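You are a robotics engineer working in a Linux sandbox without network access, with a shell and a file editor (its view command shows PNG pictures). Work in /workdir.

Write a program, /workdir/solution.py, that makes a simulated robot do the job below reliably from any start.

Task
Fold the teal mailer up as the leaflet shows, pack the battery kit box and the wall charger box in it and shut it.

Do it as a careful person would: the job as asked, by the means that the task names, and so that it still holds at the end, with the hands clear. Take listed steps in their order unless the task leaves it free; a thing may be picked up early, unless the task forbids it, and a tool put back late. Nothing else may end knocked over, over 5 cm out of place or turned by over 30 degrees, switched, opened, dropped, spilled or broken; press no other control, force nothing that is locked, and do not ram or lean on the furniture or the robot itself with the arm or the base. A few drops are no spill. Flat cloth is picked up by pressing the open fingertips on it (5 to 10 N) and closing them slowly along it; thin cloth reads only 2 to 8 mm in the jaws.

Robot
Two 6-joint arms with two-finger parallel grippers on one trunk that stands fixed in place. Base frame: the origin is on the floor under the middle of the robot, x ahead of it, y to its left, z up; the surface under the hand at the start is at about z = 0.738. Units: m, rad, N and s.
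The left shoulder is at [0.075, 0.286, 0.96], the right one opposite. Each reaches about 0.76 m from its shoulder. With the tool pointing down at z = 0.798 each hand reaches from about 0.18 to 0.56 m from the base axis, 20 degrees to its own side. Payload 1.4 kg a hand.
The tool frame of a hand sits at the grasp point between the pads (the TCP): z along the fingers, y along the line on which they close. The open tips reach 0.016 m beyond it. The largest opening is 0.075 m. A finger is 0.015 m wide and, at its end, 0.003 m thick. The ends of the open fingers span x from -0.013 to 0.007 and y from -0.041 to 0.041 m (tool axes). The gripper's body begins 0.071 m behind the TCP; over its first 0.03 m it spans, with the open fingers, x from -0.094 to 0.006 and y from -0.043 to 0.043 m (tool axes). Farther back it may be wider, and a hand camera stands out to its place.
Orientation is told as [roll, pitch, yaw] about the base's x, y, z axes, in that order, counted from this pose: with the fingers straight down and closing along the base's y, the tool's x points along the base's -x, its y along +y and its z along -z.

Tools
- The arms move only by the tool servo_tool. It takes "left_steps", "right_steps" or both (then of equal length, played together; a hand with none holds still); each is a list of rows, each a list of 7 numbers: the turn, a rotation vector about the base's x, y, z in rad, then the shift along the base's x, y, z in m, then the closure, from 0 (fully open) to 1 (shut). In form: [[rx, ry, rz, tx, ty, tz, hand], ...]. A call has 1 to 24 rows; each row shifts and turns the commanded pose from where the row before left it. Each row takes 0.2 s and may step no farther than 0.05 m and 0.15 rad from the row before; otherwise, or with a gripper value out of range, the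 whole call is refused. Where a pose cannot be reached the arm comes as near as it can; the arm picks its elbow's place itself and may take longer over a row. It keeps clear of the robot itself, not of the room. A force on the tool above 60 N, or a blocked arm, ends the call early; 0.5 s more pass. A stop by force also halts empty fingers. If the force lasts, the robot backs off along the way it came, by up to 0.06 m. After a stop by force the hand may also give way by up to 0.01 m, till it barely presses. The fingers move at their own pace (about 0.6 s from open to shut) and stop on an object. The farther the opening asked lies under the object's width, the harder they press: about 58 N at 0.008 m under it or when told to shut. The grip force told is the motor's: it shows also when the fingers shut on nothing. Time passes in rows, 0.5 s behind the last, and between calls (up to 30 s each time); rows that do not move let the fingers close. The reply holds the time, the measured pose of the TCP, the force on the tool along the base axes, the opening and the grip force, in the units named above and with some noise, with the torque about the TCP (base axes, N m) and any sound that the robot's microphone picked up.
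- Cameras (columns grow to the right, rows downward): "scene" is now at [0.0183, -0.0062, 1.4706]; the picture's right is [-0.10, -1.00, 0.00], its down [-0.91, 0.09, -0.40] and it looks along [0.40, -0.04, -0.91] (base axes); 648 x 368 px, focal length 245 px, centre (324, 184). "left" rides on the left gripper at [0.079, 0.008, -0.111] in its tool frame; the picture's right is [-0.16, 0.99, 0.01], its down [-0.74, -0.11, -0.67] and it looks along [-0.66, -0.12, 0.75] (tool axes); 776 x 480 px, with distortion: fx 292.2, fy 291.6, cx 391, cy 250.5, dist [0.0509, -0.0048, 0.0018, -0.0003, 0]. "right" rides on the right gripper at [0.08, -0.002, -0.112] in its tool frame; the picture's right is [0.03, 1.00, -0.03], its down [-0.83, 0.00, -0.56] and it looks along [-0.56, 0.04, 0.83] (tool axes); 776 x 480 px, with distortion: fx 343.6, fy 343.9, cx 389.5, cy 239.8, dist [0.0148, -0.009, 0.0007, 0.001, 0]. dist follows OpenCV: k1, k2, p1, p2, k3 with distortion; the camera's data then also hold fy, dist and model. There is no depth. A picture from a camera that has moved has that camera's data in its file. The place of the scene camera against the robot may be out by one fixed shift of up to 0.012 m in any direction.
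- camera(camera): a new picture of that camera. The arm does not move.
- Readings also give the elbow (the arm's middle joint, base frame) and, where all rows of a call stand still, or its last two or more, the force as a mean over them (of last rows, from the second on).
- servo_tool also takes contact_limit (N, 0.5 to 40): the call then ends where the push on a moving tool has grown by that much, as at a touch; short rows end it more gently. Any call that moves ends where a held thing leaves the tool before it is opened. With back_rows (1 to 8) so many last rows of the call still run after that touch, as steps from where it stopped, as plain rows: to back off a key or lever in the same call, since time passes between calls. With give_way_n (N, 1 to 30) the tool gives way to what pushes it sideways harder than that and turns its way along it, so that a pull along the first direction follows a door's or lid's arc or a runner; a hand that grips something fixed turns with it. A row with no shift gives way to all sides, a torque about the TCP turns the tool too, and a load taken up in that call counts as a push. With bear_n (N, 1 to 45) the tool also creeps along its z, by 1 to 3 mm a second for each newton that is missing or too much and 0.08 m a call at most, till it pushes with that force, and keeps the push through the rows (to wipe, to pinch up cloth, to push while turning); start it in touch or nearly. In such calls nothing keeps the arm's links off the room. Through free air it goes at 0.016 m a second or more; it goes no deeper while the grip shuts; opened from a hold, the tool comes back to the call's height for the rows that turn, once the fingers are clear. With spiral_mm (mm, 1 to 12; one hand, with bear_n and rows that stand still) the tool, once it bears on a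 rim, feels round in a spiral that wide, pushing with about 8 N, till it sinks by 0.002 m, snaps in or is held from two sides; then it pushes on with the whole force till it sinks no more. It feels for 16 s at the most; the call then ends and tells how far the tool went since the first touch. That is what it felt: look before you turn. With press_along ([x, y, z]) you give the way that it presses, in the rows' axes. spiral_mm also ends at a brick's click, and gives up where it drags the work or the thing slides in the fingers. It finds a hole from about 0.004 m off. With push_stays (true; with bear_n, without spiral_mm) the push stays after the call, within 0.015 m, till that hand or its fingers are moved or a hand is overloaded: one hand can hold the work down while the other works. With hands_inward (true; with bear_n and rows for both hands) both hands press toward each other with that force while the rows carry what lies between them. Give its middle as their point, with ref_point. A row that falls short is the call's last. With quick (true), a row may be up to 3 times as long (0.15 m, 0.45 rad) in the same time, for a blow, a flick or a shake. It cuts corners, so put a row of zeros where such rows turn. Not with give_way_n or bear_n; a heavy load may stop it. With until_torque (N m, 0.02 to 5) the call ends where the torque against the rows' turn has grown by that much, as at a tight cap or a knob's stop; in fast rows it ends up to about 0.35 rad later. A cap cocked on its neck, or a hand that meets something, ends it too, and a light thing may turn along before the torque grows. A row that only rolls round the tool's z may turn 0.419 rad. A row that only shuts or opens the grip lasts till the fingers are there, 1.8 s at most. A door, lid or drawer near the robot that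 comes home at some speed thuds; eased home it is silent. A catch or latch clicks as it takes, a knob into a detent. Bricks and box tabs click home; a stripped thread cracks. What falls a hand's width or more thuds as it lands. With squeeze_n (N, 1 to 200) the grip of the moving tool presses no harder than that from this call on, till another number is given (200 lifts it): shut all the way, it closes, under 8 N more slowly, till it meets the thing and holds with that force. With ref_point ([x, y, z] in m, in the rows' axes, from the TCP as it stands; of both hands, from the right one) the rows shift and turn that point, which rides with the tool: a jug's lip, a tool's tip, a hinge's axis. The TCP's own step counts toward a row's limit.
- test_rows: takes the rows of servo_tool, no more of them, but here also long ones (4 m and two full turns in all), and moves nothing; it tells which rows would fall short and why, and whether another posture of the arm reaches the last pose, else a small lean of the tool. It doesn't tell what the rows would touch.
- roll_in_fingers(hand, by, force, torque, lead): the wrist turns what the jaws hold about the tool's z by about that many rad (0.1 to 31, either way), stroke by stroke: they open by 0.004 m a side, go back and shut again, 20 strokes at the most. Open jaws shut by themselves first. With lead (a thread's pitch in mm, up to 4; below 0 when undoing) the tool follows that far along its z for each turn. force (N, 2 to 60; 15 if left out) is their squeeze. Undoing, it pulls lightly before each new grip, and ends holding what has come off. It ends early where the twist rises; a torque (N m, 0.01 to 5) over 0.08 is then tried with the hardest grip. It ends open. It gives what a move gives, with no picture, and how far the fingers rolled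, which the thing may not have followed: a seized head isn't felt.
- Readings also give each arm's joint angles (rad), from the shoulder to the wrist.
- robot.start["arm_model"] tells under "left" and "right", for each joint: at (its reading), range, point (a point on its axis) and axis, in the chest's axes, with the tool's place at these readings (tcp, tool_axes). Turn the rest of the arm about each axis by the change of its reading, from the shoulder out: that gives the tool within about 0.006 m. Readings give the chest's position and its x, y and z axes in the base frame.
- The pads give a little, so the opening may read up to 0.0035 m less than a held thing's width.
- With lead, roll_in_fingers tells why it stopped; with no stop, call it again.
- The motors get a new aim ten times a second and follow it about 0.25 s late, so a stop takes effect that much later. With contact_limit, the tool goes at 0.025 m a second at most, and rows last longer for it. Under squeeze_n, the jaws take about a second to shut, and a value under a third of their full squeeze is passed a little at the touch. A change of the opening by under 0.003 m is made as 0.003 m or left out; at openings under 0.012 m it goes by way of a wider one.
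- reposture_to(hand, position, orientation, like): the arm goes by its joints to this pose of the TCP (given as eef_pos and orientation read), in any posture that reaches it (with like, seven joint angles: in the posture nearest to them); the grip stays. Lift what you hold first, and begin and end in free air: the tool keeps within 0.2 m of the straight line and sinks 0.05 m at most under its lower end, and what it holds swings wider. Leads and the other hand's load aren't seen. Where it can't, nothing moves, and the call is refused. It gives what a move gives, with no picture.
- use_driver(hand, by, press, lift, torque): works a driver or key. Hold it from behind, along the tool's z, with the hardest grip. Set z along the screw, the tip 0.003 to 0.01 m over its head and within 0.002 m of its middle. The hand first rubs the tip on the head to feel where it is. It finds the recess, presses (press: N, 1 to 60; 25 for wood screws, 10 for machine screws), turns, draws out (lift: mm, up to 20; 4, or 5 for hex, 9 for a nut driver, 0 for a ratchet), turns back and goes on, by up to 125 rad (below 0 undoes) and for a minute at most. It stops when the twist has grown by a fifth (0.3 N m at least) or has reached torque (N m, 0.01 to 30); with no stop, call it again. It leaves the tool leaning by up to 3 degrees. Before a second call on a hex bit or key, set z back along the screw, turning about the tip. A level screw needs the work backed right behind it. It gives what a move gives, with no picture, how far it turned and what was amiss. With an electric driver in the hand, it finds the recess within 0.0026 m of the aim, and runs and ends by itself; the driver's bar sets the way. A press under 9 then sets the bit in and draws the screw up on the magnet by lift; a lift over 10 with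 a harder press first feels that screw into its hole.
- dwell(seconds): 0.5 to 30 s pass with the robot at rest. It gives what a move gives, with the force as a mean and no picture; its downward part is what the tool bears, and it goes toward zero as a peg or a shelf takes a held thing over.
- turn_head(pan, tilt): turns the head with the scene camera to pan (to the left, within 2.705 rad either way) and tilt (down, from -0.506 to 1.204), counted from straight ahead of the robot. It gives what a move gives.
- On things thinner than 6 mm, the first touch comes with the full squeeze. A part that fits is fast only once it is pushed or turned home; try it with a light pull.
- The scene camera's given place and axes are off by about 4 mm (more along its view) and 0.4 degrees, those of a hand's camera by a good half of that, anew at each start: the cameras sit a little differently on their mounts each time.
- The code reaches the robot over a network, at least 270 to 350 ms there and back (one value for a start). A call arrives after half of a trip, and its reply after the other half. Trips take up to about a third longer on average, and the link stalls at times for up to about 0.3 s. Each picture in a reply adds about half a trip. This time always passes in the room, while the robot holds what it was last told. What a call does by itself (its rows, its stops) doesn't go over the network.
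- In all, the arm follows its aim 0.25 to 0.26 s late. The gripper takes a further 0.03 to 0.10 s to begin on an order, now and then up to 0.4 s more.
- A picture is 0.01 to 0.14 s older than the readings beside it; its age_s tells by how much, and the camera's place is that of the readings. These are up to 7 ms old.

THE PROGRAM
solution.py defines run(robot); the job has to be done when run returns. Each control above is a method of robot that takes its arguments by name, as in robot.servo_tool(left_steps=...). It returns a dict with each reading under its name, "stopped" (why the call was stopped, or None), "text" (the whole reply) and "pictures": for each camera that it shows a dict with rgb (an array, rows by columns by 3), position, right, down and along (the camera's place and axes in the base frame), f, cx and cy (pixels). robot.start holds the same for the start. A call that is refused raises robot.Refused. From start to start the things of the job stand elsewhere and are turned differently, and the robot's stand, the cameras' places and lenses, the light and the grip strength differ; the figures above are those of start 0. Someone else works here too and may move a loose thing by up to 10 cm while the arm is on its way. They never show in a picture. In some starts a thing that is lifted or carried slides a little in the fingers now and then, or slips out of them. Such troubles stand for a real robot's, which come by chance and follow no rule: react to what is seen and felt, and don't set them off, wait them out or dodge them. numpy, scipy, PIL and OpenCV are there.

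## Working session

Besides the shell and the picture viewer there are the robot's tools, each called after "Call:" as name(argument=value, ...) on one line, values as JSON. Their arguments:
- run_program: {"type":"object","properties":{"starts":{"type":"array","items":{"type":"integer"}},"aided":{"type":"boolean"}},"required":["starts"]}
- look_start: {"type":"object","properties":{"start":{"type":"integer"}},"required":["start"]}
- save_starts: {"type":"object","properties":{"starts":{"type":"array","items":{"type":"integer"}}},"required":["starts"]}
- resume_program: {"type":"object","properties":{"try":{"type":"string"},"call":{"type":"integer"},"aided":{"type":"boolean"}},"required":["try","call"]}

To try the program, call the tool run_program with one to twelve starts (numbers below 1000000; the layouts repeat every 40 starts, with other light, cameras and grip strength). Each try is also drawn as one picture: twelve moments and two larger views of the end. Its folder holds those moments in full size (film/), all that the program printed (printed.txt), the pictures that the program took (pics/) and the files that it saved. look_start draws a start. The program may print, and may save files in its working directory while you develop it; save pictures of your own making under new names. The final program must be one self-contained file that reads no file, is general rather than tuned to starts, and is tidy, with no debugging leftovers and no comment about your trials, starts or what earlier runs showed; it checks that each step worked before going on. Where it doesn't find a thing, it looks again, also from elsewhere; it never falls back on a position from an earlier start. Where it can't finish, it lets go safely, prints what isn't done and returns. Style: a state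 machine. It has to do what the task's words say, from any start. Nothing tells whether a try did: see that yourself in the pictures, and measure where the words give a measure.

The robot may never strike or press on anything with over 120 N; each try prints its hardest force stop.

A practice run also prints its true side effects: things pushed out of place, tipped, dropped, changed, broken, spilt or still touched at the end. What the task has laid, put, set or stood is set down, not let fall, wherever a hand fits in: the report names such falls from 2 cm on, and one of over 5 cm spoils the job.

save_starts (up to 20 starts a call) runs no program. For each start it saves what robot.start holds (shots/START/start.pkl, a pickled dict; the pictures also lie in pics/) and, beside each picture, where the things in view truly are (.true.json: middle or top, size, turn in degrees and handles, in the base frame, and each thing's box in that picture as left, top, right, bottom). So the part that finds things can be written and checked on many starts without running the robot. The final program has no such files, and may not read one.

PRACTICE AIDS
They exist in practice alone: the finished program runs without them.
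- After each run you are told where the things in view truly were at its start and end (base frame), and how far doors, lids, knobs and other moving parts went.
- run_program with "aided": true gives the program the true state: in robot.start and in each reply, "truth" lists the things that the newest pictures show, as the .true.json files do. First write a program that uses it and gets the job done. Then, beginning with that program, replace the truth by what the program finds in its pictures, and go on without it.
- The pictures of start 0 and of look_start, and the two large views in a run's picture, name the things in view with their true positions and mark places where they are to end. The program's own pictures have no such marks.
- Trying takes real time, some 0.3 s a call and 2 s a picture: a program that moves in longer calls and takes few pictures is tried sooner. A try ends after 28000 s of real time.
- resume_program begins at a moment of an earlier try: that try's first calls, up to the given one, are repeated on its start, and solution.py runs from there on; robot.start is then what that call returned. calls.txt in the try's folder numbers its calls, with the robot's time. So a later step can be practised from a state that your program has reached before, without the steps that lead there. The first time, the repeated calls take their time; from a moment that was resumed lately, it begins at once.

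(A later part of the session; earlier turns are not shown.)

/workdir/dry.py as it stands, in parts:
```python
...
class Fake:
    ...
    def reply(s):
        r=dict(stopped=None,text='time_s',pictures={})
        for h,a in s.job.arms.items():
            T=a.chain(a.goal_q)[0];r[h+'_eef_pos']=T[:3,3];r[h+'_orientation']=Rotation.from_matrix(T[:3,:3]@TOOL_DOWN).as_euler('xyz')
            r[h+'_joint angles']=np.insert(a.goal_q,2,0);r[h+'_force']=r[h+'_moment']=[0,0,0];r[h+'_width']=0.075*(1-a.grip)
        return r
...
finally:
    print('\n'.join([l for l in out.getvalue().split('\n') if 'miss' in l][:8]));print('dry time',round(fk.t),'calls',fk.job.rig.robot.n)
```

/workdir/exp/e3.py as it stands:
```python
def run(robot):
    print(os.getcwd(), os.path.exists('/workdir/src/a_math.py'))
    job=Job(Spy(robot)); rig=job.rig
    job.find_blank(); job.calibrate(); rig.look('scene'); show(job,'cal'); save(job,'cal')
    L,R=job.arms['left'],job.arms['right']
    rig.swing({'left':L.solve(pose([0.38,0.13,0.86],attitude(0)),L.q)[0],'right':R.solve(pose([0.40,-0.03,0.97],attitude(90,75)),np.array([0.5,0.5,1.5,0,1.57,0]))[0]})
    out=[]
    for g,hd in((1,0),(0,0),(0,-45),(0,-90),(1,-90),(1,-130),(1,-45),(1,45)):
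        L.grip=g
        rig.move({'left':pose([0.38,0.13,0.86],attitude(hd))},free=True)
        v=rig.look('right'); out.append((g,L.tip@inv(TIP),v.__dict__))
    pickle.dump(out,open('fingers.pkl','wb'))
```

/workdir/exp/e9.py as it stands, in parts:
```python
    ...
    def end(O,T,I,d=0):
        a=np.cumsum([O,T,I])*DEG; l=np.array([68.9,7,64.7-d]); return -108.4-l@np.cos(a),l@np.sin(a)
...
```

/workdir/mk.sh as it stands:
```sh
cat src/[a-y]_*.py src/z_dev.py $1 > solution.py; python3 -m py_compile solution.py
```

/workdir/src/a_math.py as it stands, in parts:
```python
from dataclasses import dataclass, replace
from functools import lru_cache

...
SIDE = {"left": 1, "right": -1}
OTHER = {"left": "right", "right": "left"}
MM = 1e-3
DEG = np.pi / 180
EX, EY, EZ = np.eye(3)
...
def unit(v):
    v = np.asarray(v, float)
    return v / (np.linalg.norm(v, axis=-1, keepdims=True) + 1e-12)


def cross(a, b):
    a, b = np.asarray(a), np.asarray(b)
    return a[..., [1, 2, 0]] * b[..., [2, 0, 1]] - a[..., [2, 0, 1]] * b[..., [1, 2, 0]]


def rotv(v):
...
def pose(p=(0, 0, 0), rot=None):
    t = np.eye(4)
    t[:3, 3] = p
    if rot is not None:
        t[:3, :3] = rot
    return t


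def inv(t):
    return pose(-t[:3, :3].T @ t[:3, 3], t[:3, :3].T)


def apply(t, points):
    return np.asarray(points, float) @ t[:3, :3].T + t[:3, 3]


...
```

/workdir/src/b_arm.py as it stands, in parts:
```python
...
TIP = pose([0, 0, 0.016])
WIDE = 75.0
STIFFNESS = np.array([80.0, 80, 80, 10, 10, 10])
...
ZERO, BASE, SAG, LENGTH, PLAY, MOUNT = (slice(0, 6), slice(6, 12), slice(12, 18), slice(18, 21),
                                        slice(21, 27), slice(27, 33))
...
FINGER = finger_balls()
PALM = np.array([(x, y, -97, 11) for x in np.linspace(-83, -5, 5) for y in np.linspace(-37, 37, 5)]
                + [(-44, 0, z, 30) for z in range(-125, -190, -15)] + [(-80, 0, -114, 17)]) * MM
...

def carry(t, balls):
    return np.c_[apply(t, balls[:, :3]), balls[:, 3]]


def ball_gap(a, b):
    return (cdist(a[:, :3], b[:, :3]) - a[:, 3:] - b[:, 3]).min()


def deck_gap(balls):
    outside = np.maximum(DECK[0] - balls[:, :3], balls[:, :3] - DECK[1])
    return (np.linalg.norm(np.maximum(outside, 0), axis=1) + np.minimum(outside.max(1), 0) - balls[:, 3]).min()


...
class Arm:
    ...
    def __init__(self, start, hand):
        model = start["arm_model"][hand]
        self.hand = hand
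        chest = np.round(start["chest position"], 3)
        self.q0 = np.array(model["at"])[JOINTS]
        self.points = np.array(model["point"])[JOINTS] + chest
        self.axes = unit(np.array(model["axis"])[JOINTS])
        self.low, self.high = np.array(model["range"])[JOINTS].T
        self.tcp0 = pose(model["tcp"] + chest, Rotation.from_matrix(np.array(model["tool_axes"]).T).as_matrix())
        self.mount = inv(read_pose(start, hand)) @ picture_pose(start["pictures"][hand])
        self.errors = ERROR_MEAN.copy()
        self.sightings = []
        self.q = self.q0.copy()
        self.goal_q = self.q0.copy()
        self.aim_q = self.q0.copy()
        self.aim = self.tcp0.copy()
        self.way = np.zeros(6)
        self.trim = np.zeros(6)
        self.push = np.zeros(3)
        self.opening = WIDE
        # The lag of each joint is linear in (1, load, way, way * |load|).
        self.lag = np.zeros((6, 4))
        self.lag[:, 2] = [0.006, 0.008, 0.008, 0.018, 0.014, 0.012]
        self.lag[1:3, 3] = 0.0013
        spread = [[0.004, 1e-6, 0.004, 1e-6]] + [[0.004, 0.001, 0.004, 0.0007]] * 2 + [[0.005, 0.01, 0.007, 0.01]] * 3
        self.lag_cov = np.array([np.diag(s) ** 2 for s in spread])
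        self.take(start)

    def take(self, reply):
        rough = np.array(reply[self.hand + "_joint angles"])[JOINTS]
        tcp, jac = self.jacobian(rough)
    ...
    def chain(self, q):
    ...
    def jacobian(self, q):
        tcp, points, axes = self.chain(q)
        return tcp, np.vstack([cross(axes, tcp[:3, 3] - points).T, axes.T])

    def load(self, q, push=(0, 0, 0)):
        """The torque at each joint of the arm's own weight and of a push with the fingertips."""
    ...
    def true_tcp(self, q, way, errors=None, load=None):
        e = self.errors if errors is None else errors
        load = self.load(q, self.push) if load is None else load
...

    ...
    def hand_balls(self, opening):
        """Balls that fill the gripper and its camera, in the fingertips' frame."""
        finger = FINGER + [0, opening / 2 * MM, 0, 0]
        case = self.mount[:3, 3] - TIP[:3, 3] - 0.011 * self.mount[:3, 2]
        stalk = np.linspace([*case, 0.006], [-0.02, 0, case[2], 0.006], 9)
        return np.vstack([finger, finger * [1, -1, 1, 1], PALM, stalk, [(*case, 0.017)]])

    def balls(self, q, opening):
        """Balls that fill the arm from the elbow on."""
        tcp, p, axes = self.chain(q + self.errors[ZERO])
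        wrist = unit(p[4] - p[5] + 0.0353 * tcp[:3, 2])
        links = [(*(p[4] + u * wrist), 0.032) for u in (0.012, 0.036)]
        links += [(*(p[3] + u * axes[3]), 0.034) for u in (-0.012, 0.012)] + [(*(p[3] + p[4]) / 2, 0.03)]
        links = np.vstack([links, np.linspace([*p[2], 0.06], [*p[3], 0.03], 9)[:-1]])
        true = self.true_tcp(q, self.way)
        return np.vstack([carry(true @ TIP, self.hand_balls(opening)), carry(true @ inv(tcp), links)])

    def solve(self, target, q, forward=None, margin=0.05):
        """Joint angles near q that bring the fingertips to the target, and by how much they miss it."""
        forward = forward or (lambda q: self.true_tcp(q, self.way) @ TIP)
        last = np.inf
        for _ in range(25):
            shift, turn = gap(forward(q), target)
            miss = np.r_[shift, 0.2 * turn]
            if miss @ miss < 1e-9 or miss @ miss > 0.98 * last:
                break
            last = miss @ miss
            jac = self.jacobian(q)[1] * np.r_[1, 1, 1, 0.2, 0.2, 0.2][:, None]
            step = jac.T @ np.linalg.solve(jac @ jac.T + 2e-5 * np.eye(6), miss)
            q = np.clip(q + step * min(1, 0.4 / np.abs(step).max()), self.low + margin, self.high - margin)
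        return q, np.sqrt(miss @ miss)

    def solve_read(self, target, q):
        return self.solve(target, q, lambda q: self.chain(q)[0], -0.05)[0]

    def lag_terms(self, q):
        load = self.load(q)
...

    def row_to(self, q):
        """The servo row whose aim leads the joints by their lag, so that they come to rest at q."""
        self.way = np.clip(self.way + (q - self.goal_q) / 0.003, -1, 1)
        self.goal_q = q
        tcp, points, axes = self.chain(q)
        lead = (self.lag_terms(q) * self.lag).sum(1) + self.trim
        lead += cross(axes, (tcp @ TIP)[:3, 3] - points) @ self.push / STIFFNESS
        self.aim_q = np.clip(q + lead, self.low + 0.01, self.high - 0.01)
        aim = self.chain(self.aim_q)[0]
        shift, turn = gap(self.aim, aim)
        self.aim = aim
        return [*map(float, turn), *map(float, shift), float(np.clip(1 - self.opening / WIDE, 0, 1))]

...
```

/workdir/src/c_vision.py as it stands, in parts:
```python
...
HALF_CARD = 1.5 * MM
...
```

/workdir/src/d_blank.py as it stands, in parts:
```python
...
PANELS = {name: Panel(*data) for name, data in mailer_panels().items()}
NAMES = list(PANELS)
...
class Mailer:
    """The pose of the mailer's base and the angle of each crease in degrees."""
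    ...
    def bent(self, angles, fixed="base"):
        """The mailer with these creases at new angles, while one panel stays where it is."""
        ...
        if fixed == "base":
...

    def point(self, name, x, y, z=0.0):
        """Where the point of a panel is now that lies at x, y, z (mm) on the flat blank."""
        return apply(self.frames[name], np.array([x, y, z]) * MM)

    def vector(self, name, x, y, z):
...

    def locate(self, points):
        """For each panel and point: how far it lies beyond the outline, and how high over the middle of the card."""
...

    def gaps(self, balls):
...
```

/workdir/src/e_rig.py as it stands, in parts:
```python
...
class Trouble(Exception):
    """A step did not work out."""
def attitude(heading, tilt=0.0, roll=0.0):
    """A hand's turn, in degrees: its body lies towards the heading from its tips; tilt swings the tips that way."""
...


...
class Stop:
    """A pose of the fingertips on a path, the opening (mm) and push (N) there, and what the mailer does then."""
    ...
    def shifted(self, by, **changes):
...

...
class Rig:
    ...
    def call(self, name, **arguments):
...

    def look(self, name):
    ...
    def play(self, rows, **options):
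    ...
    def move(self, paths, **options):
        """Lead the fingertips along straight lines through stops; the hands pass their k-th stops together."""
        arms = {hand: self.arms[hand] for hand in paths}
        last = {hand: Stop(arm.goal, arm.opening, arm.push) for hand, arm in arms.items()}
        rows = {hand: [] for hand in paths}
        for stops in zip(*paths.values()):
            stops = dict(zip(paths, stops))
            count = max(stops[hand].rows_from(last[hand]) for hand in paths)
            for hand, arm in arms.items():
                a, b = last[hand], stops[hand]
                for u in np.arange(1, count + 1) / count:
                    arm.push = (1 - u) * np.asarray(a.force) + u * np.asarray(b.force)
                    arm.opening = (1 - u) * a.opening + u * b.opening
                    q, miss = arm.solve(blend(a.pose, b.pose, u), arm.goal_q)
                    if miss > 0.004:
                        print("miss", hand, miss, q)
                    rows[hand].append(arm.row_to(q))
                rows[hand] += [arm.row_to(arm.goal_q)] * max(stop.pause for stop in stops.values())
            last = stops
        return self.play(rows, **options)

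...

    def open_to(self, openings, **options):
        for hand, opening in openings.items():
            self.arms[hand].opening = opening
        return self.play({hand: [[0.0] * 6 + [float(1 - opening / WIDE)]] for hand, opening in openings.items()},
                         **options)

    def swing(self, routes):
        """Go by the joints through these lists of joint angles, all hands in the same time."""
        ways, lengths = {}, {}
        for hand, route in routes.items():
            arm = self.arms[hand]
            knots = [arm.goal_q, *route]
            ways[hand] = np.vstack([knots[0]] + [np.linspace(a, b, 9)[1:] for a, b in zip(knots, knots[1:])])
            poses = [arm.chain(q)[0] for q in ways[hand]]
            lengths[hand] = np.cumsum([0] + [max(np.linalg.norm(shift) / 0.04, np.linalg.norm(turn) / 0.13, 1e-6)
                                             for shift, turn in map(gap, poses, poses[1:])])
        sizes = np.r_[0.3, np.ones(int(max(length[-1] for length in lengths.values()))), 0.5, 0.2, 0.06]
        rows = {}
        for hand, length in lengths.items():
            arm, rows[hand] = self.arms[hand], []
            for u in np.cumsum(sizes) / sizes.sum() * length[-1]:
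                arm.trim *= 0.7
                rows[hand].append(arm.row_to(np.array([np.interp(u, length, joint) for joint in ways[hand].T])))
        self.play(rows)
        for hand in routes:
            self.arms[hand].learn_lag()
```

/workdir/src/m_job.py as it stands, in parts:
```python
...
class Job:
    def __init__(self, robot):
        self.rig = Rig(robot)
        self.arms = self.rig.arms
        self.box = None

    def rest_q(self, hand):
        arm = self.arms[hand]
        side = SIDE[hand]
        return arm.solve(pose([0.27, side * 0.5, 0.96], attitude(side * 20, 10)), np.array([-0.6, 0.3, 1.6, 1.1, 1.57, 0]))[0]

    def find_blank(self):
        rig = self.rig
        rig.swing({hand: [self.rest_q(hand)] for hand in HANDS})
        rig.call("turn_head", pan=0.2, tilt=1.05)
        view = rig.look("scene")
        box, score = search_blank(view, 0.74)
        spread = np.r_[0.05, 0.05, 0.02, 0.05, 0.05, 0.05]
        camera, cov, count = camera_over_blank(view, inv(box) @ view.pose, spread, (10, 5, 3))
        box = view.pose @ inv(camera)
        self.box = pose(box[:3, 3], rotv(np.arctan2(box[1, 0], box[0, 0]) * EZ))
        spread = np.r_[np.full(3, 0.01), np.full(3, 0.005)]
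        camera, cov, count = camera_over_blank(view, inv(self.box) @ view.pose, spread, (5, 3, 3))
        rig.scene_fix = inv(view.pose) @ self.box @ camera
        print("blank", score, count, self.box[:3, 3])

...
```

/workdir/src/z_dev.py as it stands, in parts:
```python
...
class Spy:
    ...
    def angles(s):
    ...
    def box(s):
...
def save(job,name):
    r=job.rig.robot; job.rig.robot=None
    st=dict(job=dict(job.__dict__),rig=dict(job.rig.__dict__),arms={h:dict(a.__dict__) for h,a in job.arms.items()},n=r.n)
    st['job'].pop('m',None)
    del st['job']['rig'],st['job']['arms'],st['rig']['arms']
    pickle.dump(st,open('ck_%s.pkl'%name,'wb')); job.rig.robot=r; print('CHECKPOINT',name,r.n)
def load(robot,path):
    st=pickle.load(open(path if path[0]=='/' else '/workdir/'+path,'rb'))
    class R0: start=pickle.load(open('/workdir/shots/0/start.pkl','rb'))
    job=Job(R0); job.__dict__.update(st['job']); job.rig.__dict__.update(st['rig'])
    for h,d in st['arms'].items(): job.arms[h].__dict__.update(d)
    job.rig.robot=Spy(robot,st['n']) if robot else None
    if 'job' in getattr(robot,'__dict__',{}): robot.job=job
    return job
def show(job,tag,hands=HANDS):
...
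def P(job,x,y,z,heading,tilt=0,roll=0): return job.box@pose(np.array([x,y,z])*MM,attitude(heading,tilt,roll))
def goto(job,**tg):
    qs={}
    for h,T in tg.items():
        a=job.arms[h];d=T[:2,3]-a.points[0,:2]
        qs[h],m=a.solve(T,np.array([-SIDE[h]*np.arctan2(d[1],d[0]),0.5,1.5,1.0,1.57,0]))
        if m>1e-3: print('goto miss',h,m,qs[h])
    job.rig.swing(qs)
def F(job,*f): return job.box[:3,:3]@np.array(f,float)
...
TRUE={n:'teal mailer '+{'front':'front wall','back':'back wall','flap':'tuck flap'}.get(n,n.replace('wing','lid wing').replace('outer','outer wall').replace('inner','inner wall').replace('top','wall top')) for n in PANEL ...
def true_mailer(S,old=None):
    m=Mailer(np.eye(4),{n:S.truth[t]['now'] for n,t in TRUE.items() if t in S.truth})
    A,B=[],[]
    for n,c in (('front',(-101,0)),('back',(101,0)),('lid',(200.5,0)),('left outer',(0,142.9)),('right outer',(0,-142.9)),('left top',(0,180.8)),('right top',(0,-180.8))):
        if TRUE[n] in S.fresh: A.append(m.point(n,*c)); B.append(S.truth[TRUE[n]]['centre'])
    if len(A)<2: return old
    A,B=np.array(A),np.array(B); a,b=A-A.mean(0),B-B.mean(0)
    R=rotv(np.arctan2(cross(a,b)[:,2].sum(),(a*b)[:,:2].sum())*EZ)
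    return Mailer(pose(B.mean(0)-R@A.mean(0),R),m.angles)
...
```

```bash
cd /workdir && python3 - <<'E'
s=open('src/a_math.py').read()
s=s.replace("from dataclasses","import heapq\nfrom dataclasses").replace("import lru_cache","import lru_cache, partial")
open('src/a_math.py','w').write(s)
s=open('src/b_arm.py').read()
s=s.replace("        for _ in range(25):","        for k in range(25):").replace("or miss @ miss > 0.98 * last:","or (k > 5 and abs(miss @ miss - last) < 0.02 * last):")
s=s.replace("        finger = FINGER + [0, opening / 2 * MM, 0, 0]\n","").replace("finger, finger * [1, -1, 1, 1], PALM","fingers(opening), PALM")
s=s.replace("def carry(t, balls):","def fingers(opening):\n    finger = FINGER + [0, opening / 2 * MM, 0, 0]\n    return np.vstack([finger, finger * [1, -1, 1, 1]])\n\n\ndef carry(t, balls):")
s=s.replace("    def solve_read(",'''    def guess(self, target):
        """Rough joint angles for a pose of the fingertips."""
        x, y, _ = apply(target, [-0.044, 0, -0.19]) - self.points[0]
        q = np.array([self.q0[0] + np.arctan2(y, x) - np.arctan2(-self.axes[1, 0], self.axes[1, 1]), 0.5, 1.5, 0.7, 1.57, 0])
        turn = self.chain(q)[0][:3, :3].T @ target[:3, :3]
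        q[5] = np.clip(np.arctan2(turn[1, 0] - turn[0, 1], turn[0, 0] + turn[1, 1]), -2, 2)
        return q

    def solve_read(''')
open('src/b_arm.py','w').write(s)
E
cat > src/g_plan.py <<'E'


# ---------------------------------------------------------------- keeping clear

FROM_TIP = np.hypot(*fingers(0)[:, [0, 2]].T)


class Picks:
    """Hands out a motion's free figures: each its usual value, moved within its range by the next deviation."""

    def __init__(self, deviations=()):
        self.deviations = deviations
        self.values = []

    def __call__(self, usual, spread):
        k = len(self.values)
        self.values.append(usual + spread * np.tanh(self.deviations[k] if k < len(self.deviations) else 0))
        return self.values[-1]


@dataclass
class Path:
    hand: str
    stops: list
    joints: list
    balls: list
    lacks: np.ndarray
    values: list


class Planner:
    """Fits motions to the arms' reach and to the room that there is, and finds the ways between them."""

    def __init__(self, arms):
        self.arms = arms
        self.table = 0.74
        self.obstacles = np.array([[0, 0, 0, 0.0]])
        self.random = np.random.default_rng(0)

    def lacks(self, balls, mailer, touch=()):
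        """How much room is lacking towards the mailer, the table, the robot's deck and the other things."""
        depth = np.r_[FROM_TIP, np.full(len(balls) - len(FROM_TIP), 0.1)]
        free = 0.004 + 0.08 * np.minimum(depth, 0.1)
        near = np.minimum(free, 0.3 * (depth - 0.04))
        wanted = np.array([near if name in touch else free for name in NAMES + ["table"]])
        lack = wanted - np.vstack([mailer.gaps(balls), balls[:, 2] - balls[:, 3] - self.table])
        return np.array([lack[:-1].max(), lack[-1].max(), 0.024 - deck_gap(balls),
                         -ball_gap(balls + np.outer(free, [0, 0, 0, 1]), self.obstacles)])

    def trace(self, hand, motion, deviations=(), seeds=None):
        arm, picks = self.arms[hand], Picks(deviations)
        stops = motion(picks, hand)
        joints, balls, lacks = [], [], []
        for k, stop in enumerate(stops):
            q, miss = arm.solve(stop.pose, seeds[k] if seeds else joints[-1] if joints else arm.guess(stop.pose))
            joints.append(q)
            balls.append(arm.balls(q, stop.opening))
            tight = 0.16 - min((q - arm.low).min(), (arm.high - q).min(), q[2] - 0.3)
            lacks.append(np.r_[3 * miss + 0.05 * tight, self.lacks(balls[-1], stop.mailer, stop.touch)])
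        return Path(hand, stops, joints, balls, np.array(lacks), picks.values)

    def fit(self, motions, start=None, rounds=8):
        """Paths for a motion of one hand or of each; the first moves while the second stays at its end.

        Gives the paths and the largest lack of room or reach in m."""
        def lacks(paths):
            other = self.arms[OTHER[paths[0].hand]]
            still = paths[1].balls[-1] if paths[1:] else other.balls(other.goal_q, other.opening)
            between = [0.016 - ball_gap(balls, still) for balls in paths[0].balls]
            return np.maximum(np.concatenate([path.lacks.ravel() for path in paths] + [between]), 0)

        def retrace(x, which):
            return [self.trace(path.hand, motions[path.hand], x[owner == k], path.joints) if k in which else path
                    for k, path in enumerate(paths)]

        def misfit(x, paths):
            return np.r_[lacks(paths) / 0.0015, x]

        paths = [self.trace(hand, motion) for hand, motion in motions.items()]
        owner = np.concatenate([np.full(len(path.values), k) for k, path in enumerate(paths)])
        x = np.zeros(len(owner))
        if start:
            x = self.random.normal(0, start, len(x))
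            paths = retrace(x, (0, 1))
        for _ in range(rounds):
            now = misfit(x, paths)
            if lacks(paths).max() < 0.001 and not start:
                break
            slopes = np.array([(misfit(x + step, retrace(x + step, (k,))) - now) / 0.05
                               for k, step in zip(owner, 0.05 * np.eye(len(x)))]).reshape(len(x), len(now)).T
            step = -np.linalg.lstsq(slopes, now, rcond=None)[0]
            for share in np.array([1, 0.4, 0.15]) / max(1, np.abs(step).max(initial=0) / 0.7):
                tried = retrace(x + share * step, (0, 1))
                if np.linalg.norm(misfit(x + share * step, tried)) < 0.99 * np.linalg.norm(now):
                    x, paths = x + share * step, tried
                    break
            else:
                break
        self.cost = np.linalg.norm(misfit(x, paths))
        return paths, lacks(paths).max()

    def route(self, hand, goal, opening, mailer, other_balls, load=None):
        """Joint angles to pass through on the way to the goal, or None."""
        arm = self.arms[hand]

        def lack(q):
            balls = arm.balls(q, opening)
            if load is not None:
                balls = np.vstack([balls, carry(arm.true_tcp(q, arm.way) @ TIP, load)])
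            return max(self.lacks(balls, mailer).max(), 0.016 - ball_gap(balls, other_balls))

        def span(a, b):
            return np.linalg.norm((a - b) * [0.45, 0.45, 0.4, 0.25, 0.2, 0.1])

        def clear(a, b):
            steps = np.linspace(a, b, 2 + int(span(a, b) / 0.012))[1:]
            for q in [*steps[::-4], *steps]:
                allowed = max(-0.012, *(slack - 0.15 * span(q, end) for end, slack in ends))
                if lack(q) > allowed:
                    return False
            return True

        nodes = [arm.goal_q, goal]
        ends = [(q, max(lack(q), 0) + 0.003) for q in nodes]
        for q in nodes[:2]:
            tips = arm.true_tcp(q, arm.way) @ TIP
            for up, back, out in ((0.05, 0, 0), (0, 0.05, 0), (0.1, 0.02, 0), (0.02, 0.1, 0), (0.06, 0.03, 0.1),
                                  (0.17, 0.03, 0), (0.12, 0.03, 0.2)):
                nodes.append(arm.solve(pose([0, SIDE[hand] * out, up]) @ tips @ pose([0, 0, -back]), q, margin=0.15)[0])
        nodes.append(arm.rest)
        nodes += [np.clip(nodes[k % len(nodes)] + self.random.normal(0, 0.25, 6), arm.low + 0.15, arm.high - 0.15)
                  for k in range(34)]
        queue, reached = [(0, 0, [0])], set()
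        while queue:
            _, length, way = heapq.heappop(queue)
            if way[-1] in reached or (way[1:] and not clear(nodes[way[-2]], nodes[way[-1]])):
                continue
            if way[-1] == 1:
                return [nodes[k] for k in way[1:]]
            reached.add(way[-1])
            for k in set(range(len(nodes))) - reached:
                further = length + span(nodes[way[-1]], nodes[k]) + 0.01
                heapq.heappush(queue, (further + 1.3 * span(nodes[k], goal), further, way + [k]))
        return None
E
cat > src/h_folds.py <<'E'


# ---------------------------------------------------------------- motions of one hand
# Each is told for the right hand, in the mailer's axes, in mm, degrees and N, and is mirrored for the left.

def kept(angle):
    """The angle that a fresh crease springs back to."""
    return max(0.0, 0.637 * (angle - 10))


def bend_for(angle):
    return angle / 0.637 + 10


def tips_at(m, hand, point, heading, tilt, roll, offset=0.0):
    mirror = -SIDE[hand]
    return pose(point, m.level @ attitude(mirror * heading, tilt, mirror * roll)) @ pose([0, mirror * offset * MM, 0])


def against(m, panel, face, tips, opening=0.0):
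    """The pose shifted along a panel's normal until the fingers just touch its inner (1) or outer (-1) face."""
    balls = carry(tips, fingers(opening))
    beyond, height = (a[NAMES.index(panel)] for a in m.locate(balls[:, :3]))
    depth = (balls[:, 3] + HALF_CARD - face * height - 3 * beyond).max()
    return pose(m.vector(panel, 0, 0, face * depth)) @ tips


def hold_down(m, panel, spot, turn, pick, hand, opening=0.0, force=18.0):
    """Press a lying panel onto the table. The spot and the turn are pairs of usual value and range."""
    x, y, heading, tilt, roll = (pick(*figure) for figure in (*spot, *turn))
    tips = tips_at(m, hand, m.point(panel, x, SIDE[hand] * y), heading, tilt, roll)
    down = Stop(against(m, panel, 1, tips, opening), opening, mailer=m, touch=(panel, "table"), speed=0.05)
    return [down.shifted(0.02 * EZ), down, replace(down, force=-force * EZ)]


def lift_edge(bend, panel, edge, hinge, turn, offset, goal, pick, hand):
    """Press one pad against the edge of a lying panel and lift it by friction, so that its crease keeps an angle."""
    m = bend(0)
    heading, tilt, roll = turn[0], pick(turn[1], 20), turn[2]
    along = pick(0, 25) * PANELS[panel].axis[:2]
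    axle = m.point("base", *(hinge + along), -1)
    out = unit(m.point(panel, *(edge + along), -1) - axle)
    radius = np.linalg.norm(np.subtract(edge, hinge))

    def stop(angle, beyond, opening=30.0, inward=0.0, upward=0.0, stays=None):
        ray, lift = (np.cos(a * DEG) * out + np.sin(a * DEG) * EZ for a in (angle, angle + 90))
        tips = tips_at(m, hand, axle + (radius + beyond) * MM * ray, heading, tilt, roll, offset * 15)
        return Stop(tips, opening, upward * lift - inward * ray, bend(stays or angle), (panel, "table"), 0.05)

    rest = kept(goal - 3)
    return [stop(0, -2, 46).shifted(0.025 * EZ), stop(0, -2, 46), stop(0, -2, 46, 0, -1), stop(0, -2, 36, 0, -1),
            stop(0, -3, 36, 8, -5), replace(stop(0, -3, 30, 8, -5), pause=2),
            *(stop(angle, -3, 30, 8, 2) for angle in np.linspace(900 / radius, goal, 4)),
            stop((goal + rest) / 2, -2, 30, 5), stop(rest, -1, 30, 2), stop(rest, 20)]


def tip_base(m, pick, hand):
    """Lift the front edge, so that the base turns about the back wall's crease and stays off the table."""
    y = SIDE[hand] * 45
    return lift_edge(lambda a: m.bent({"back": a}, "back"), "front", (-135.5, y), (66.4, y), (90, 10, -10), -1, 38,
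                     pick, hand)


def raise_front(m, pick, hand):
    """Put one finger under the front wall of the tipped base, and bring the wall up once the base is pressed flat."""
    y, tilt, roll = SIDE[hand] * pick(40, 30), pick(20, 20), pick(-35, 8)
    flat = m.lying()

    def stop(angle, radius, force=0.0, mailer=None):
        now = flat.bent({"front": angle})
        tips = tips_at(m, hand, now.point("front", -66.4 - radius, y, -1.5), 90, tilt,
                       roll + np.interp(angle, [30, 80], [0, 15]), -WIDE / 2)
        return Stop(tips, WIDE, now.vector("front", 0, 0, force), mailer or now, ("front",), 0.06)

    under = stop(22, 50, mailer=m)
    return [under.shifted(flat.vector("base", -0.025, 0, 0.005)), under, stop(35, 54, 5), stop(60, 54, 6), stop(90, 52, 6),
            stop(60, 54), stop(38, 58, mailer=flat.bent({"front": 48})), stop(36, 88, mailer=flat.bent({"front": 48}))]


def push_over(m, crease, panel, spot, turns, goal, force, hand, leave):
    """Lead a panel round its crease to the goal with shut fingers, and let it spring back.

    The hand goes over from the first turn to the second; it comes and goes by the shift leave, in the panel's axes."""
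    start = m.angles[crease]
    rest = max(start, kept(goal))

    def stop(angle, push=0.0, stays=None):
        now = m.bent({crease: angle})
        turn = [np.interp(angle, [30, 150], pair) for pair in zip(*turns)]
        tips = against(now, panel, -1, tips_at(m, hand, now.point(panel, *spot(angle)), *turn))
        return Stop(tips, 0, now.vector(panel, 0, 0, push), now, (panel,))

    def off(at):
        near = at.shifted(at.mailer.vector(panel, 0, 0, -0.008))
        return [near, near.shifted(at.mailer.vector(panel, *leave) * MM, touch=())]

    there = [stop(angle, force * min(1, (angle - start) / 25)) for angle in np.linspace(start, goal, 8)]
    back = [stop(angle) for angle in np.linspace(goal, rest, 4)[1:]]
    return off(there[0])[::-1] + there + back + off(back[-1])


def crease_front(m, goal, pick, hand):
    y, heading, tilt = SIDE[hand] * pick(35, 40), pick(90, 30), pick(30, 20)
    turns = (heading, tilt, pick(-22, 20)), (heading, tilt, pick(-5, 20))
    return push_over(m, "front", "front", lambda a: (np.interp(a, [45, 100], [-122, -112]), y), turns, goal, 6, hand,
                     (-35, 0, 0))


def crease_back(m, goal, pick, hand):
    side = SIDE[hand]
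    xs, ys = (pick(205, 20), pick(192, 10)), (side * pick(135, 5), side * pick(120, 15))
    turns = (pick(0, 30), pick(15, 25), pick(55, 15)), (pick(0, 40), pick(10, 25), pick(45, 25))
    return push_over(m, "back", hand + " wing", lambda a: [np.interp(a, [20, 90], pair) for pair in (xs, ys)],
                     turns, goal, 3.5, hand, (0, side * 50, 0))
E
python3 - <<'E'
s=open('/workdir/src/d_blank.py').read()
s=s.replace("    def point(self","""    def lying(self):
        \"\"\"The mailer with its base turned down onto the table about the back wall's crease.\"\"\"
        return Mailer(pose(self.point("base", 66.4, 0), self.level) @ pose([-66.4 * MM, 0, 0]), self.angles)

    def point(self""")
open('/workdir/src/d_blank.py','w').write(s)
s=open('/workdir/src/m_job.py').read()
a=s.index("    def rest_q"); b=s.index("    def find_blank")
s=s[:a]+'''    def plan(self, motions):
        """Fit the motions to the room; where that is tight, try from other figures too."""
        best = self.planner.fit(motions)
        for _ in range(3):
            if best[1] > 0.004:
                best = min(best, self.planner.fit(motions, start=0.6), key=lambda fit: fit[1])
        print("plan", [(p.hand[0], np.round(p.values).astype(int).tolist(), np.round(p.lacks.max(0) / MM).astype(int).tolist()) for p in best[0]], round(best[1] / MM, 1))
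        return best[0]

    def travel(self, goals, openings):
        """Bring the arms to these joint angles, one after the other."""
        def go(hand, q):
            arm, other = self.arms[hand], self.arms[OTHER[hand]]
            if np.abs(q - arm.goal_q).max() < 1e-3:
                return True
            route = self.planner.route(hand, q, arm.opening, self.mailer, other.balls(other.goal_q, other.opening))
            if route:
                self.rig.swing({hand: route})
            return bool(route)

        def grip(choose):
            wanted = {hand: choose(opening, self.arms[hand].opening) for hand, opening in openings.items()}
            wanted = {hand: opening for hand, opening in wanted.items() if opening != self.arms[hand].opening}
            if wanted:
                self.rig.open_to(wanted)

        grip(min)
        waiting = [hand for hand, q in goals.items() if not go(hand, q)]
        if len(waiting) == 2:
            go(waiting[1], self.arms[waiting[1]].rest)
        if not all(go(hand, goals[hand]) for hand in waiting):
            raise Trouble("an arm finds no free way")
        grip(max)

    def approach(self, paths):
        self.travel({path.hand: path.joints[0] for path in paths}, {path.hand: path.stops[0].opening for path in paths})

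    def follow(self, path, first=1, last=None, holder=None):
        """Go along a part of a path; the holding hand braces against the push."""
        stops = {path.hand: path.stops[first:last]}
        if holder:
            held = holder.stops[-1]
            stops[holder.hand] = [replace(held, force=held.force - np.multiply(stop.force, [0.5, 0.5, 0]))
                                  for stop in stops[path.hand]]
        return self.rig.move(stops)

    def let_go(self, holder):
        self.rig.move({holder.hand: holder.stops[-2::-1]})

'''+s[b:]
s=s.replace("self.rest_q(hand)","self.arms[hand].rest").replace("        self.box = None\n","        self.planner = Planner(self.arms)\n        self.box = None\n        self.mailer = None\n")
open('/workdir/src/m_job.py','w').write(s)
s=open('/workdir/src/b_arm.py').read()
s=s.replace("        self.take(start)\n","""        self.take(start)
        aside = pose([0.27, SIDE[hand] * 0.5, 0.96], attitude(SIDE[hand] * 20, 10))
        self.rest = self.solve(aside, self.guess(aside))[0]
""")
open('/workdir/src/b_arm.py','w').write(s)
s=open('/workdir/src/z_dev.py').read()
s=s.replace("    st['job'].pop('m',None)\n","    st['job'].pop('planner');m=st['job'].pop('mailer');st['m']=(m.place,m.angles)\n")
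s=s.replace("    job.rig.robot=Spy","""    job.mailer=Mailer(*st['m']) if 'm' in st else Mailer(job.box); job.planner.table=job.box[2,3]-HALF_CARD
    for a in job.arms.values():
        if 'grip' in a.__dict__: a.opening=75*(1-a.__dict__.pop('grip'))
    job.rig.robot=Spy""")
a=s.index("def goto"); b=s.index("def F(")
s=s[:a]+s[b:]
a=s.index("def true_mailer")
s=s[:a]+'''def true_mailer(S):
    m=Mailer(np.eye(4),{n:S.truth[t]['now'] for n,t in TRUE.items() if t in S.truth})
    A,B=[],[]
    for n,c in (('base',(0,0)),('front',(-101,0)),('back',(101,0)),('lid',(200.5,0)),('left outer',(0,142.9)),('right outer',(0,-142.9)),('left top',(0,180.8)),('right top',(0,-180.8))):
        t=TRUE.get(n,'-')
        if t in S.fresh and (n!='lid' or TRUE['back'] in S.fresh) and ('top' not in n or TRUE[n.replace('top','outer')] in S.fresh): A.append(m.point(n,*c)); B.append(S.truth[t]['centre'])
    if len(A)<3: return None
    A,B=np.array(A),np.array(B); a,b=A-A.mean(0),B-B.mean(0)
    R=Rotation.align_vectors(np.vstack([b,[0,0,0.01]]),np.vstack([a,[0,0,0.01]]))[0].as_matrix()
    if R[2,2]>np.cos(2*DEG): R=rotv(np.arctan2(cross(a,b)[:,2].sum(),(a*b)[:,:2].sum())*EZ)
    return Mailer(pose(B.mean(0)-R@A.mean(0),R),m.angles)
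def sync(job,predicted=None):
    job.rig.look('scene')
    m=true_mailer(job.rig.robot)
    if m is None:
        print('no truth'); job.mailer=predicted or job.mailer
    else:
        if not hasattr(job,'off'): job.off=job.box@inv(m.place)
        p=job.off@m.place
        if p[2,2]>0.9999: p[2,3]=job.box[2,3]; job.box=p
        job.mailer=Mailer(p,(predicted or job.mailer).angles|{n:a for n,a in m.angles.items() if TRUE[n] in job.rig.robot.fresh})
        print('sync',np.round(p[:3,3]*1000),'hd %.1f tilt %.1f'%(job.mailer.heading/DEG,np.arccos(min(1,p[2,2]))/DEG),job.rig.robot.angles())
    return job.mailer
'''
open('/workdir/src/z_dev.py','w').write(s)
s=open('/workdir/dry.py').read()
s=s.replace("0.075*(1-a.grip)","a.opening/1000").replace("a.grip","a.opening").replace("if 'miss' in l][:8]","if 'miss' in l or l.startswith('plan')][:18]")
open('/workdir/dry.py','w').write(s)
E
cat > exp/e12.py <<'E'
def run(robot):
    job=load(robot,'/workdir/runs/011_start35/ck_cal.pkl'); rig=job.rig
    m=sync(job)
    w,h=job.plan({'right':partial(tip_base,m),'left':partial(hold_down,m.bent({'back':42},'back'),'back',((90,8),(10,40)),((-45,60),(15,25),(0,0)),opening=60,force=22)})
    job.approach([h,w]); job.follow(h); job.follow(w,1,6,h); show(job,'in')
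    job.follow(w,6,10,h); show(job,'up'); job.follow(w,10,None,h); show(job,'rel',[])
    m=sync(job,w.stops[-1].mailer)
    w,h2=job.plan({'right':partial(raise_front,m),'left':partial(hold_down,m.lying().bent({'front':95}),'base',((15,20),(20,40)),((90,60),(30,20),(0,20)))})
    job.approach([w]); job.follow(w,1,2); show(job,'under')
    job.let_go(h); show(job,'free',[])
    top=h2.stops[0].shifted(0.03*EZ); h2.stops.insert(0,top); h2.joints.insert(0,job.arms['left'].solve(top.pose,h2.joints[0])[0])
    job.approach([h2]); job.follow(h2); show(job,'down')
    job.follow(w,2,5,h2); show(job,'up'); job.follow(w,5,None,h2); job.let_go(h2)
    m=sync(job,w.stops[-1].mailer); save(job,'a')
E
sh mk.sh exp/e12.py && time python3 dry.py
```

```text
plan [('r', [13, -16], [-32, -9, -8, -48, -785]), ('l', [91, 11, -26, 10, 0], [-8, 0, -14, -145, -889])] 0.1
plan [('r', [47, 24, -36], [-23, -4, -12, -12, -808]), ('l', [12, 27, 96, 32, -3], [-34, -11, -14, -194, -858])] 0.0
dry time 23 calls 43Traceback (most recent call last):
  File "/workdir/dry.py", line 41, in <module>
    with contextlib.redirect_stdout(out): run(fk)
                                          ~~~^^^^
  File "solution.py", line 1128, in run
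  File "solution.py", line 977, in approach
  File "solution.py", line 973, in travel
Trouble: an arm finds no free way

real	0m4.823s
user	0m4.978s
sys	0m0.040s
```

```bash
cd /workdir && sed -i 's/^        return None$/        print("plan: no route", hand, [(q.round(2).tolist(), round(s, 4)) for q, s in ends], len(reached))\n        return None/' src/g_plan.py && sh mk.sh exp/e12.py && python3 dry.py 2>&1 | grep route
```

```text
plan: no route right [([0.99, 0.34, 2.05, 0.47, 1.61, -0.57], 0.003), ([1.1, 0.33, 2.43, -0.27, 1.91, -0.67], np.float64(0.0046))] 36
plan: no route right [([0.99, 0.34, 2.05, 0.47, 1.61, -0.57], 0.003), ([1.1, 0.33, 2.43, -0.27, 1.91, -0.67], np.float64(0.0046))] 34
```

```bash
cd /workdir && python3 - <<'E'
s=open('/workdir/src/m_job.py').read()
a=s.index("    def travel"); b=s.index("    def approach")
s=s[:a]+'''    def travel(self, goals, openings):
        """Bring the arms to these joint angles and openings, one after the other."""
        def go(hand, q):
            arm, other = self.arms[hand], self.arms[OTHER[hand]]
            room = self.planner.lacks(arm.balls(arm.goal_q, openings[hand]), self.mailer).max() < 0.002
            for opening in [openings[hand]] * int(room) + [arm.opening]:
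                route = self.planner.route(hand, q, opening, self.mailer, other.balls(other.goal_q, other.opening))
                if route:
                    self.rig.open_to(hand, opening)
                    self.rig.swing({hand: route})
                    self.rig.open_to(hand, openings[hand])
                    return True
            return False

        waiting = [hand for hand, q in goals.items() if not go(hand, q)]
        if len(waiting) == 2:
            go(waiting[1], self.arms[waiting[1]].rest)
        if not all(go(hand, goals[hand]) for hand in waiting):
            raise Trouble("an arm finds no free way")

'''+s[b:]
open('/workdir/src/m_job.py','w').write(s)
s=open('/workdir/src/e_rig.py').read()
a=s.index("    def open_to"); b=s.index("    def swing")
s=s[:a]+'''    def open_to(self, hand, opening, **options):
        if opening != self.arms[hand].opening:
            self.arms[hand].opening = opening
            self.play({hand: [[0.0] * 6 + [float(1 - opening / WIDE)]]}, **options)

'''+s[b:]
open('/workdir/src/e_rig.py','w').write(s)
E
sh mk.sh exp/e12.py && time python3 dry.py
```

```text
plan [('r', [13, -16], [-32, -9, -8, -48, -785]), ('l', [91, 11, -26, 10, 0], [-8, 0, -14, -145, -889])] 0.1
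plan [('r', [47, 24, -36], [-23, -4, -12, -12, -808]), ('l', [12, 27, 96, 32, -3], [-34, -11, -14, -194, -858])] 0.0
dry time 49 calls 55
real	0m2.093s
user	0m2.268s
sys	0m0.028s
```

Call:
resume_program(try="runs/011_start35", call=34, aided=true)

```text
start 35: the program crashed; ended at 96 s after 8 calls; force stops 0; side effects: post box front is still touched; post box back is still touched; picture: runs/032_start35/film.png
truly, at the start (base frame, m): teal mailer middle [0.415, 0.032, 0.749], turned -93.0 degrees; battery kit box middle [0.621, -0.221, 0.756], turned -160.0 degrees; teal mailer inside top [0.419, 0.032, 0.75], turned -93.0 degrees; wall charger box middle [0.401, -0.259, 0.761], turned 163.0 degrees; teal mailer right inner wall middle [0.403, -0.186, 0.749], turned to 0.0 degrees (shut 90.0, open 0.0); teal mailer right wall top middle [0.405, -0.148, 0.749], turned to 0.0 degrees (shut 90.0, open 0.0); teal mailer right front ear middle [0.308, -0.097, 0.749], turned to -0.0 degrees (shut 90.0, open 0.0); teal mailer right outer wall middle [0.407, -0.111, 0.749], turned to 0.0 degrees (shut 90.0, open 0.0); yellow cloth middle [0.463, 0.563, 0.766], its own corners [[0.547, 0.576, 0.753], [0.496, 0.514, 0.75], [0.377, 0.542, 0.748], [0.424, 0.676, 0.75]], 29% lying open; teal mailer left inner wall middle [0.428, 0.25, 0.749], turned to 0.0 degrees (shut 90.0, open 0.0); camera module middle [0.485, -0.385, 0.765], turned -106.0 degrees; teal mailer left wall top middle [0.426, 0.213, 0.749], turned to 0.0 degrees (shut 90.0, open 0.0); teal mailer left front ear middle [0.324, 0.173, 0.749], turned to -0.0 degrees (shut 90.0, open 0.0); teal mailer right back ear middle [0.507, -0.108, 0.749], turned to 0.0 degrees (shut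 90.0, open 0.0); camera module middle [0.472, -0.432, 0.765], turned -106.0 degrees; teal mailer left outer wall middle [0.424, 0.175, 0.749], turned to 0.0 degrees (shut 90.0, open 0.0)
truly, at the end (base frame, m): teal mailer middle [0.415, 0.032, 0.749], turned -93.0 degrees; battery kit box middle [0.621, -0.221, 0.756], turned -160.0 degrees; teal mailer inside top [0.419, 0.032, 0.75], turned -93.0 degrees; teal mailer back wall middle [0.516, 0.026, 0.749], turned to 0.0 degrees (shut 90.0, open 0.0); teal mailer right front ear middle [0.308, -0.097, 0.749], turned to 0.0 degrees (shut 90.0, open 0.0); teal mailer front wall middle [0.315, 0.038, 0.749], turned to -0.0 degrees (shut 90.0, open 0.0); teal mailer lid middle [0.616, 0.021, 0.749], turned to 0.0 degrees (shut 90.0, open 0.0); teal mailer left back ear middle [0.523, 0.161, 0.749], turned to 0.0 degrees (shut 90.0, open 0.0); teal mailer right outer wall middle [0.407, -0.111, 0.749], turned to 0.0 degrees (shut 90.0, open 0.0); teal mailer right back ear middle [0.507, -0.108, 0.749], turned to 0.0 degrees (shut 90.0, open 0.0); teal mailer left outer wall middle [0.424, 0.175, 0.749], turned to 0.0 degrees (shut 90.0, open 0.0); teal mailer left lid wing middle [0.624, 0.144, 0.749], turned to 0.0 degrees (shut 90.0, open 0.0); teal mailer right lid wing middle [0.61, -0.102, 0.749], turned to 0.0 degrees (shut 90.0, open 0.0); teal mailer left wall top middle [0.426, 0.213, 0.749], turned to -0.0 degrees (shut 90.0, open 0.0); teal mailer right inner wall middle [0.403, -0.186, 0.749], turned to -0.0 degrees (shut 90.0, open 0.0); teal mailer left front ear middle [0.324, 0.173, 0.749], turned to -0.0 degrees (shut 90.0, open 0.0)
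truly, parts that move: teal mailer right inner wall turns from 90 (shut) to 0 (open) degrees: 0 at the start, 0 to 0 on the way, -0 at the end; teal mailer right wall top turns from 90 (shut) to 0 (open) degrees: 0 at the start, 0 to 0 on the way, -0 at the end; teal mailer right front ear turns from 90 (shut) to 0 (open) degrees: -0 at the start, -0 to -0 on the way, 0 at the end; teal mailer right outer wall turns from 90 (shut) to 0 (open) degrees: 0 at the start, 0 to 0 on the way, 0 at the end; teal mailer left inner wall turns from 90 (shut) to 0 (open) degrees: 0 at the start, 0 to 0 on the way, 0 at the end; teal mailer left wall top turns from 90 (shut) to 0 (open) degrees: 0 at the start, 0 to 0 on the way, -0 at the end; teal mailer left front ear turns from 90 (shut) to 0 (open) degrees: -0 at the start, -0 to -0 on the way, -0 at the end; teal mailer right back ear turns from 90 (shut) to 0 (open) degrees: 0 at the start, 0 to 0 on the way, 0 at the end
no truth
plan [('r', [13, -16], [-32, -9, -8, -48, -785]), ('l', [91, 11, -26, 10, 0], [-8, 0, -14, -145, -889])] 0.1
41 in |l 87.0,13.1,1.7 e-3.8,2.2,-0.7 F2,4,25 w60.2 |r -119.1,-66.0,0.1 e-1.0,-5.4,-1.5 F-9,-2,7 w30.1 |  [0.415, 0.032, 0.749] -93.0 t0
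   [42] right hand out of reach, approached as far as the arm can: row 1 (row 1: the arm would meet the other arm; short by 0.011 m and 0.017 rad)
['right hand out of reach, approached as far as the arm can: row 1 (row 1: the arm would meet the other arm; short by 0.011 m and 0.017 rad)'] None
Traceback (most recent call last):
  File "solution.py", line 1120, in run
    job.follow(w,6,10,h); show(job,'up'); job.follow(w,10,None,h); show(job,'rel',[])
    ~~~~~~~~~~^^^^^^^^^^
  File "solution.py", line 981, in follow
    return self.rig.move(stops)
           ~~~~~~~~~~~~~^^^^^^^
  File "solution.py", line 628, in move
    return self.play(rows, **options)
           ~~~~~~~~~^^^^^^^^^^^^^^^^^
  File "solution.py", line 606, in play
    raise Trouble("a move was cut short")
<run_path>.Trouble: a move was cut short
```

```bash
cd /workdir && python3 - <<'E'
s=open('src/b_arm.py').read()
s=s.replace('''    def balls(self, q, opening):
        """Balls that fill the arm from the elbow on."""
        tcp, p, axes = self.chain(q + self.errors[ZERO])
''','''    def balls(self, q, opening, push=None):
        """Balls that fill the arm from the elbow on; with a push, where the robot takes its aim for that to lie."""
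        tcp, p, axes = self.chain(q + (self.errors[ZERO] if push is None else self.lead(q, push)))
''').replace("true = self.true_tcp(q, self.way)\n","true = self.true_tcp(q, self.way) if push is None else tcp\n")
s=s.replace('''        tcp, points, axes = self.chain(q)
        lead = (self.lag_terms(q) * self.lag).sum(1) + self.trim
        lead += cross(axes, (tcp @ TIP)[:3, 3] - points) @ self.push / STIFFNESS
''','''        lead = (self.lag_terms(q) * self.lag).sum(1) + self.trim + self.lead(q, self.push)
''').replace('''    def row_to(self''','''    def lead(self, q, push):
        tcp, points, axes = self.chain(q)
        return cross(axes, (tcp @ TIP)[:3, 3] - points) @ push / STIFFNESS

    def row_to(self''')
open('src/b_arm.py','w').write(s)
s=open('src/g_plan.py').read()
s=s.replace('''            balls.append(arm.balls(q, stop.opening))
''','''            balls.append(self.bodies(hand, q, stop.opening, stop.force))
''').replace('''    def lacks(self, balls, mailer, touch=()):
        """How much room is lacking towards the mailer, the table, the robot's deck and the other things."""
''','''    def bodies(self, hand, q=None, opening=None, push=(0, 0, 0)):
        """An arm where it truly is, and where the robot's own check for collisions has it."""
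        arm = self.arms[hand]
        if q is None:
            q, opening, push = arm.goal_q, arm.opening, arm.push
        return arm.balls(q, opening), arm.balls(q, opening, push)

    @staticmethod
    def lack_between(one, other):
        return 0.014 - min(map(ball_gap, one, other))

    def lacks(self, bodies, mailer, touch=()):
        """How much room is lacking towards the mailer, the table, the robot's deck and the other things."""
        balls = bodies[0]
''').replace("0.024 - deck_gap(balls)","max(0.012 - deck_gap(balls), 0.024 - deck_gap(bodies[1]))")
s=s.replace('''            other = self.arms[OTHER[paths[0].hand]]
            still = paths[1].balls[-1] if paths[1:] else other.balls(other.goal_q, other.opening)
            between = [0.016 - ball_gap(balls, still) for balls in paths[0].balls]
''','''            still = paths[1].balls[-1] if paths[1:] else self.bodies(OTHER[paths[0].hand])
            between = [self.lack_between(bodies, still) + 0.001 * np.hypot(*stop.force[:2])
                       for bodies, stop in zip(paths[0].balls, paths[0].stops)]
''').replace("mailer, other_balls, load=None)","mailer, load=None)").replace('''        arm = self.arms[hand]

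        def lack(q):
            balls = arm.balls(q, opening)
''','''        arm, other = self.arms[hand], self.bodies(OTHER[hand])

        def lack(q):
            balls, aimed = self.bodies(hand, q, opening)
''').replace("return max(self.lacks(balls, mailer).max(), 0.016 - ball_gap(balls, other_balls))","return max(self.lacks((balls, aimed), mailer).max(), self.lack_between((balls, aimed), other))")
open('src/g_plan.py','w').write(s)
s=open('src/m_job.py').read()
s=s.replace("arm, other = self.arms[hand], self.arms[OTHER[hand]]","arm = self.arms[hand]").replace("lacks(arm.balls(arm.goal_q, openings[hand]),","lacks(self.planner.bodies(hand, arm.goal_q, openings[hand]),").replace(", other.balls(other.goal_q, other.opening))",")")
open('src/m_job.py','w').write(s)
s=open('src/z_dev.py').read()
s=s.replace("    job.rig.look('scene')\n    m=true","    job.rig.look('scene')\n    if not job.rig.robot.fresh: job.rig.call('dwell',seconds=0.5)\n    m=true").replace("print('no truth')","print('no truth',job.rig.robot.fresh)")
open('src/z_dev.py','w').write(s)
E
sh mk.sh exp/e12.py && time python3 dry.py
```

```text
plan [('r', [18, -9], [-36, -9, -8, -53, -784]), ('l', [96, 1, -43, 11, 0], [1, 2, -14, -123, -887])] 1.8
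plan [('r', [44, 24, -36], [-24, -4, -12, -17, -808]), ('l', [16, 27, 93, 34, 1], [-36, -11, -14, -189, -859])] 0.6
dry time 50 calls 58
real	0m4.398s
user	0m4.543s
sys	0m0.032s
```

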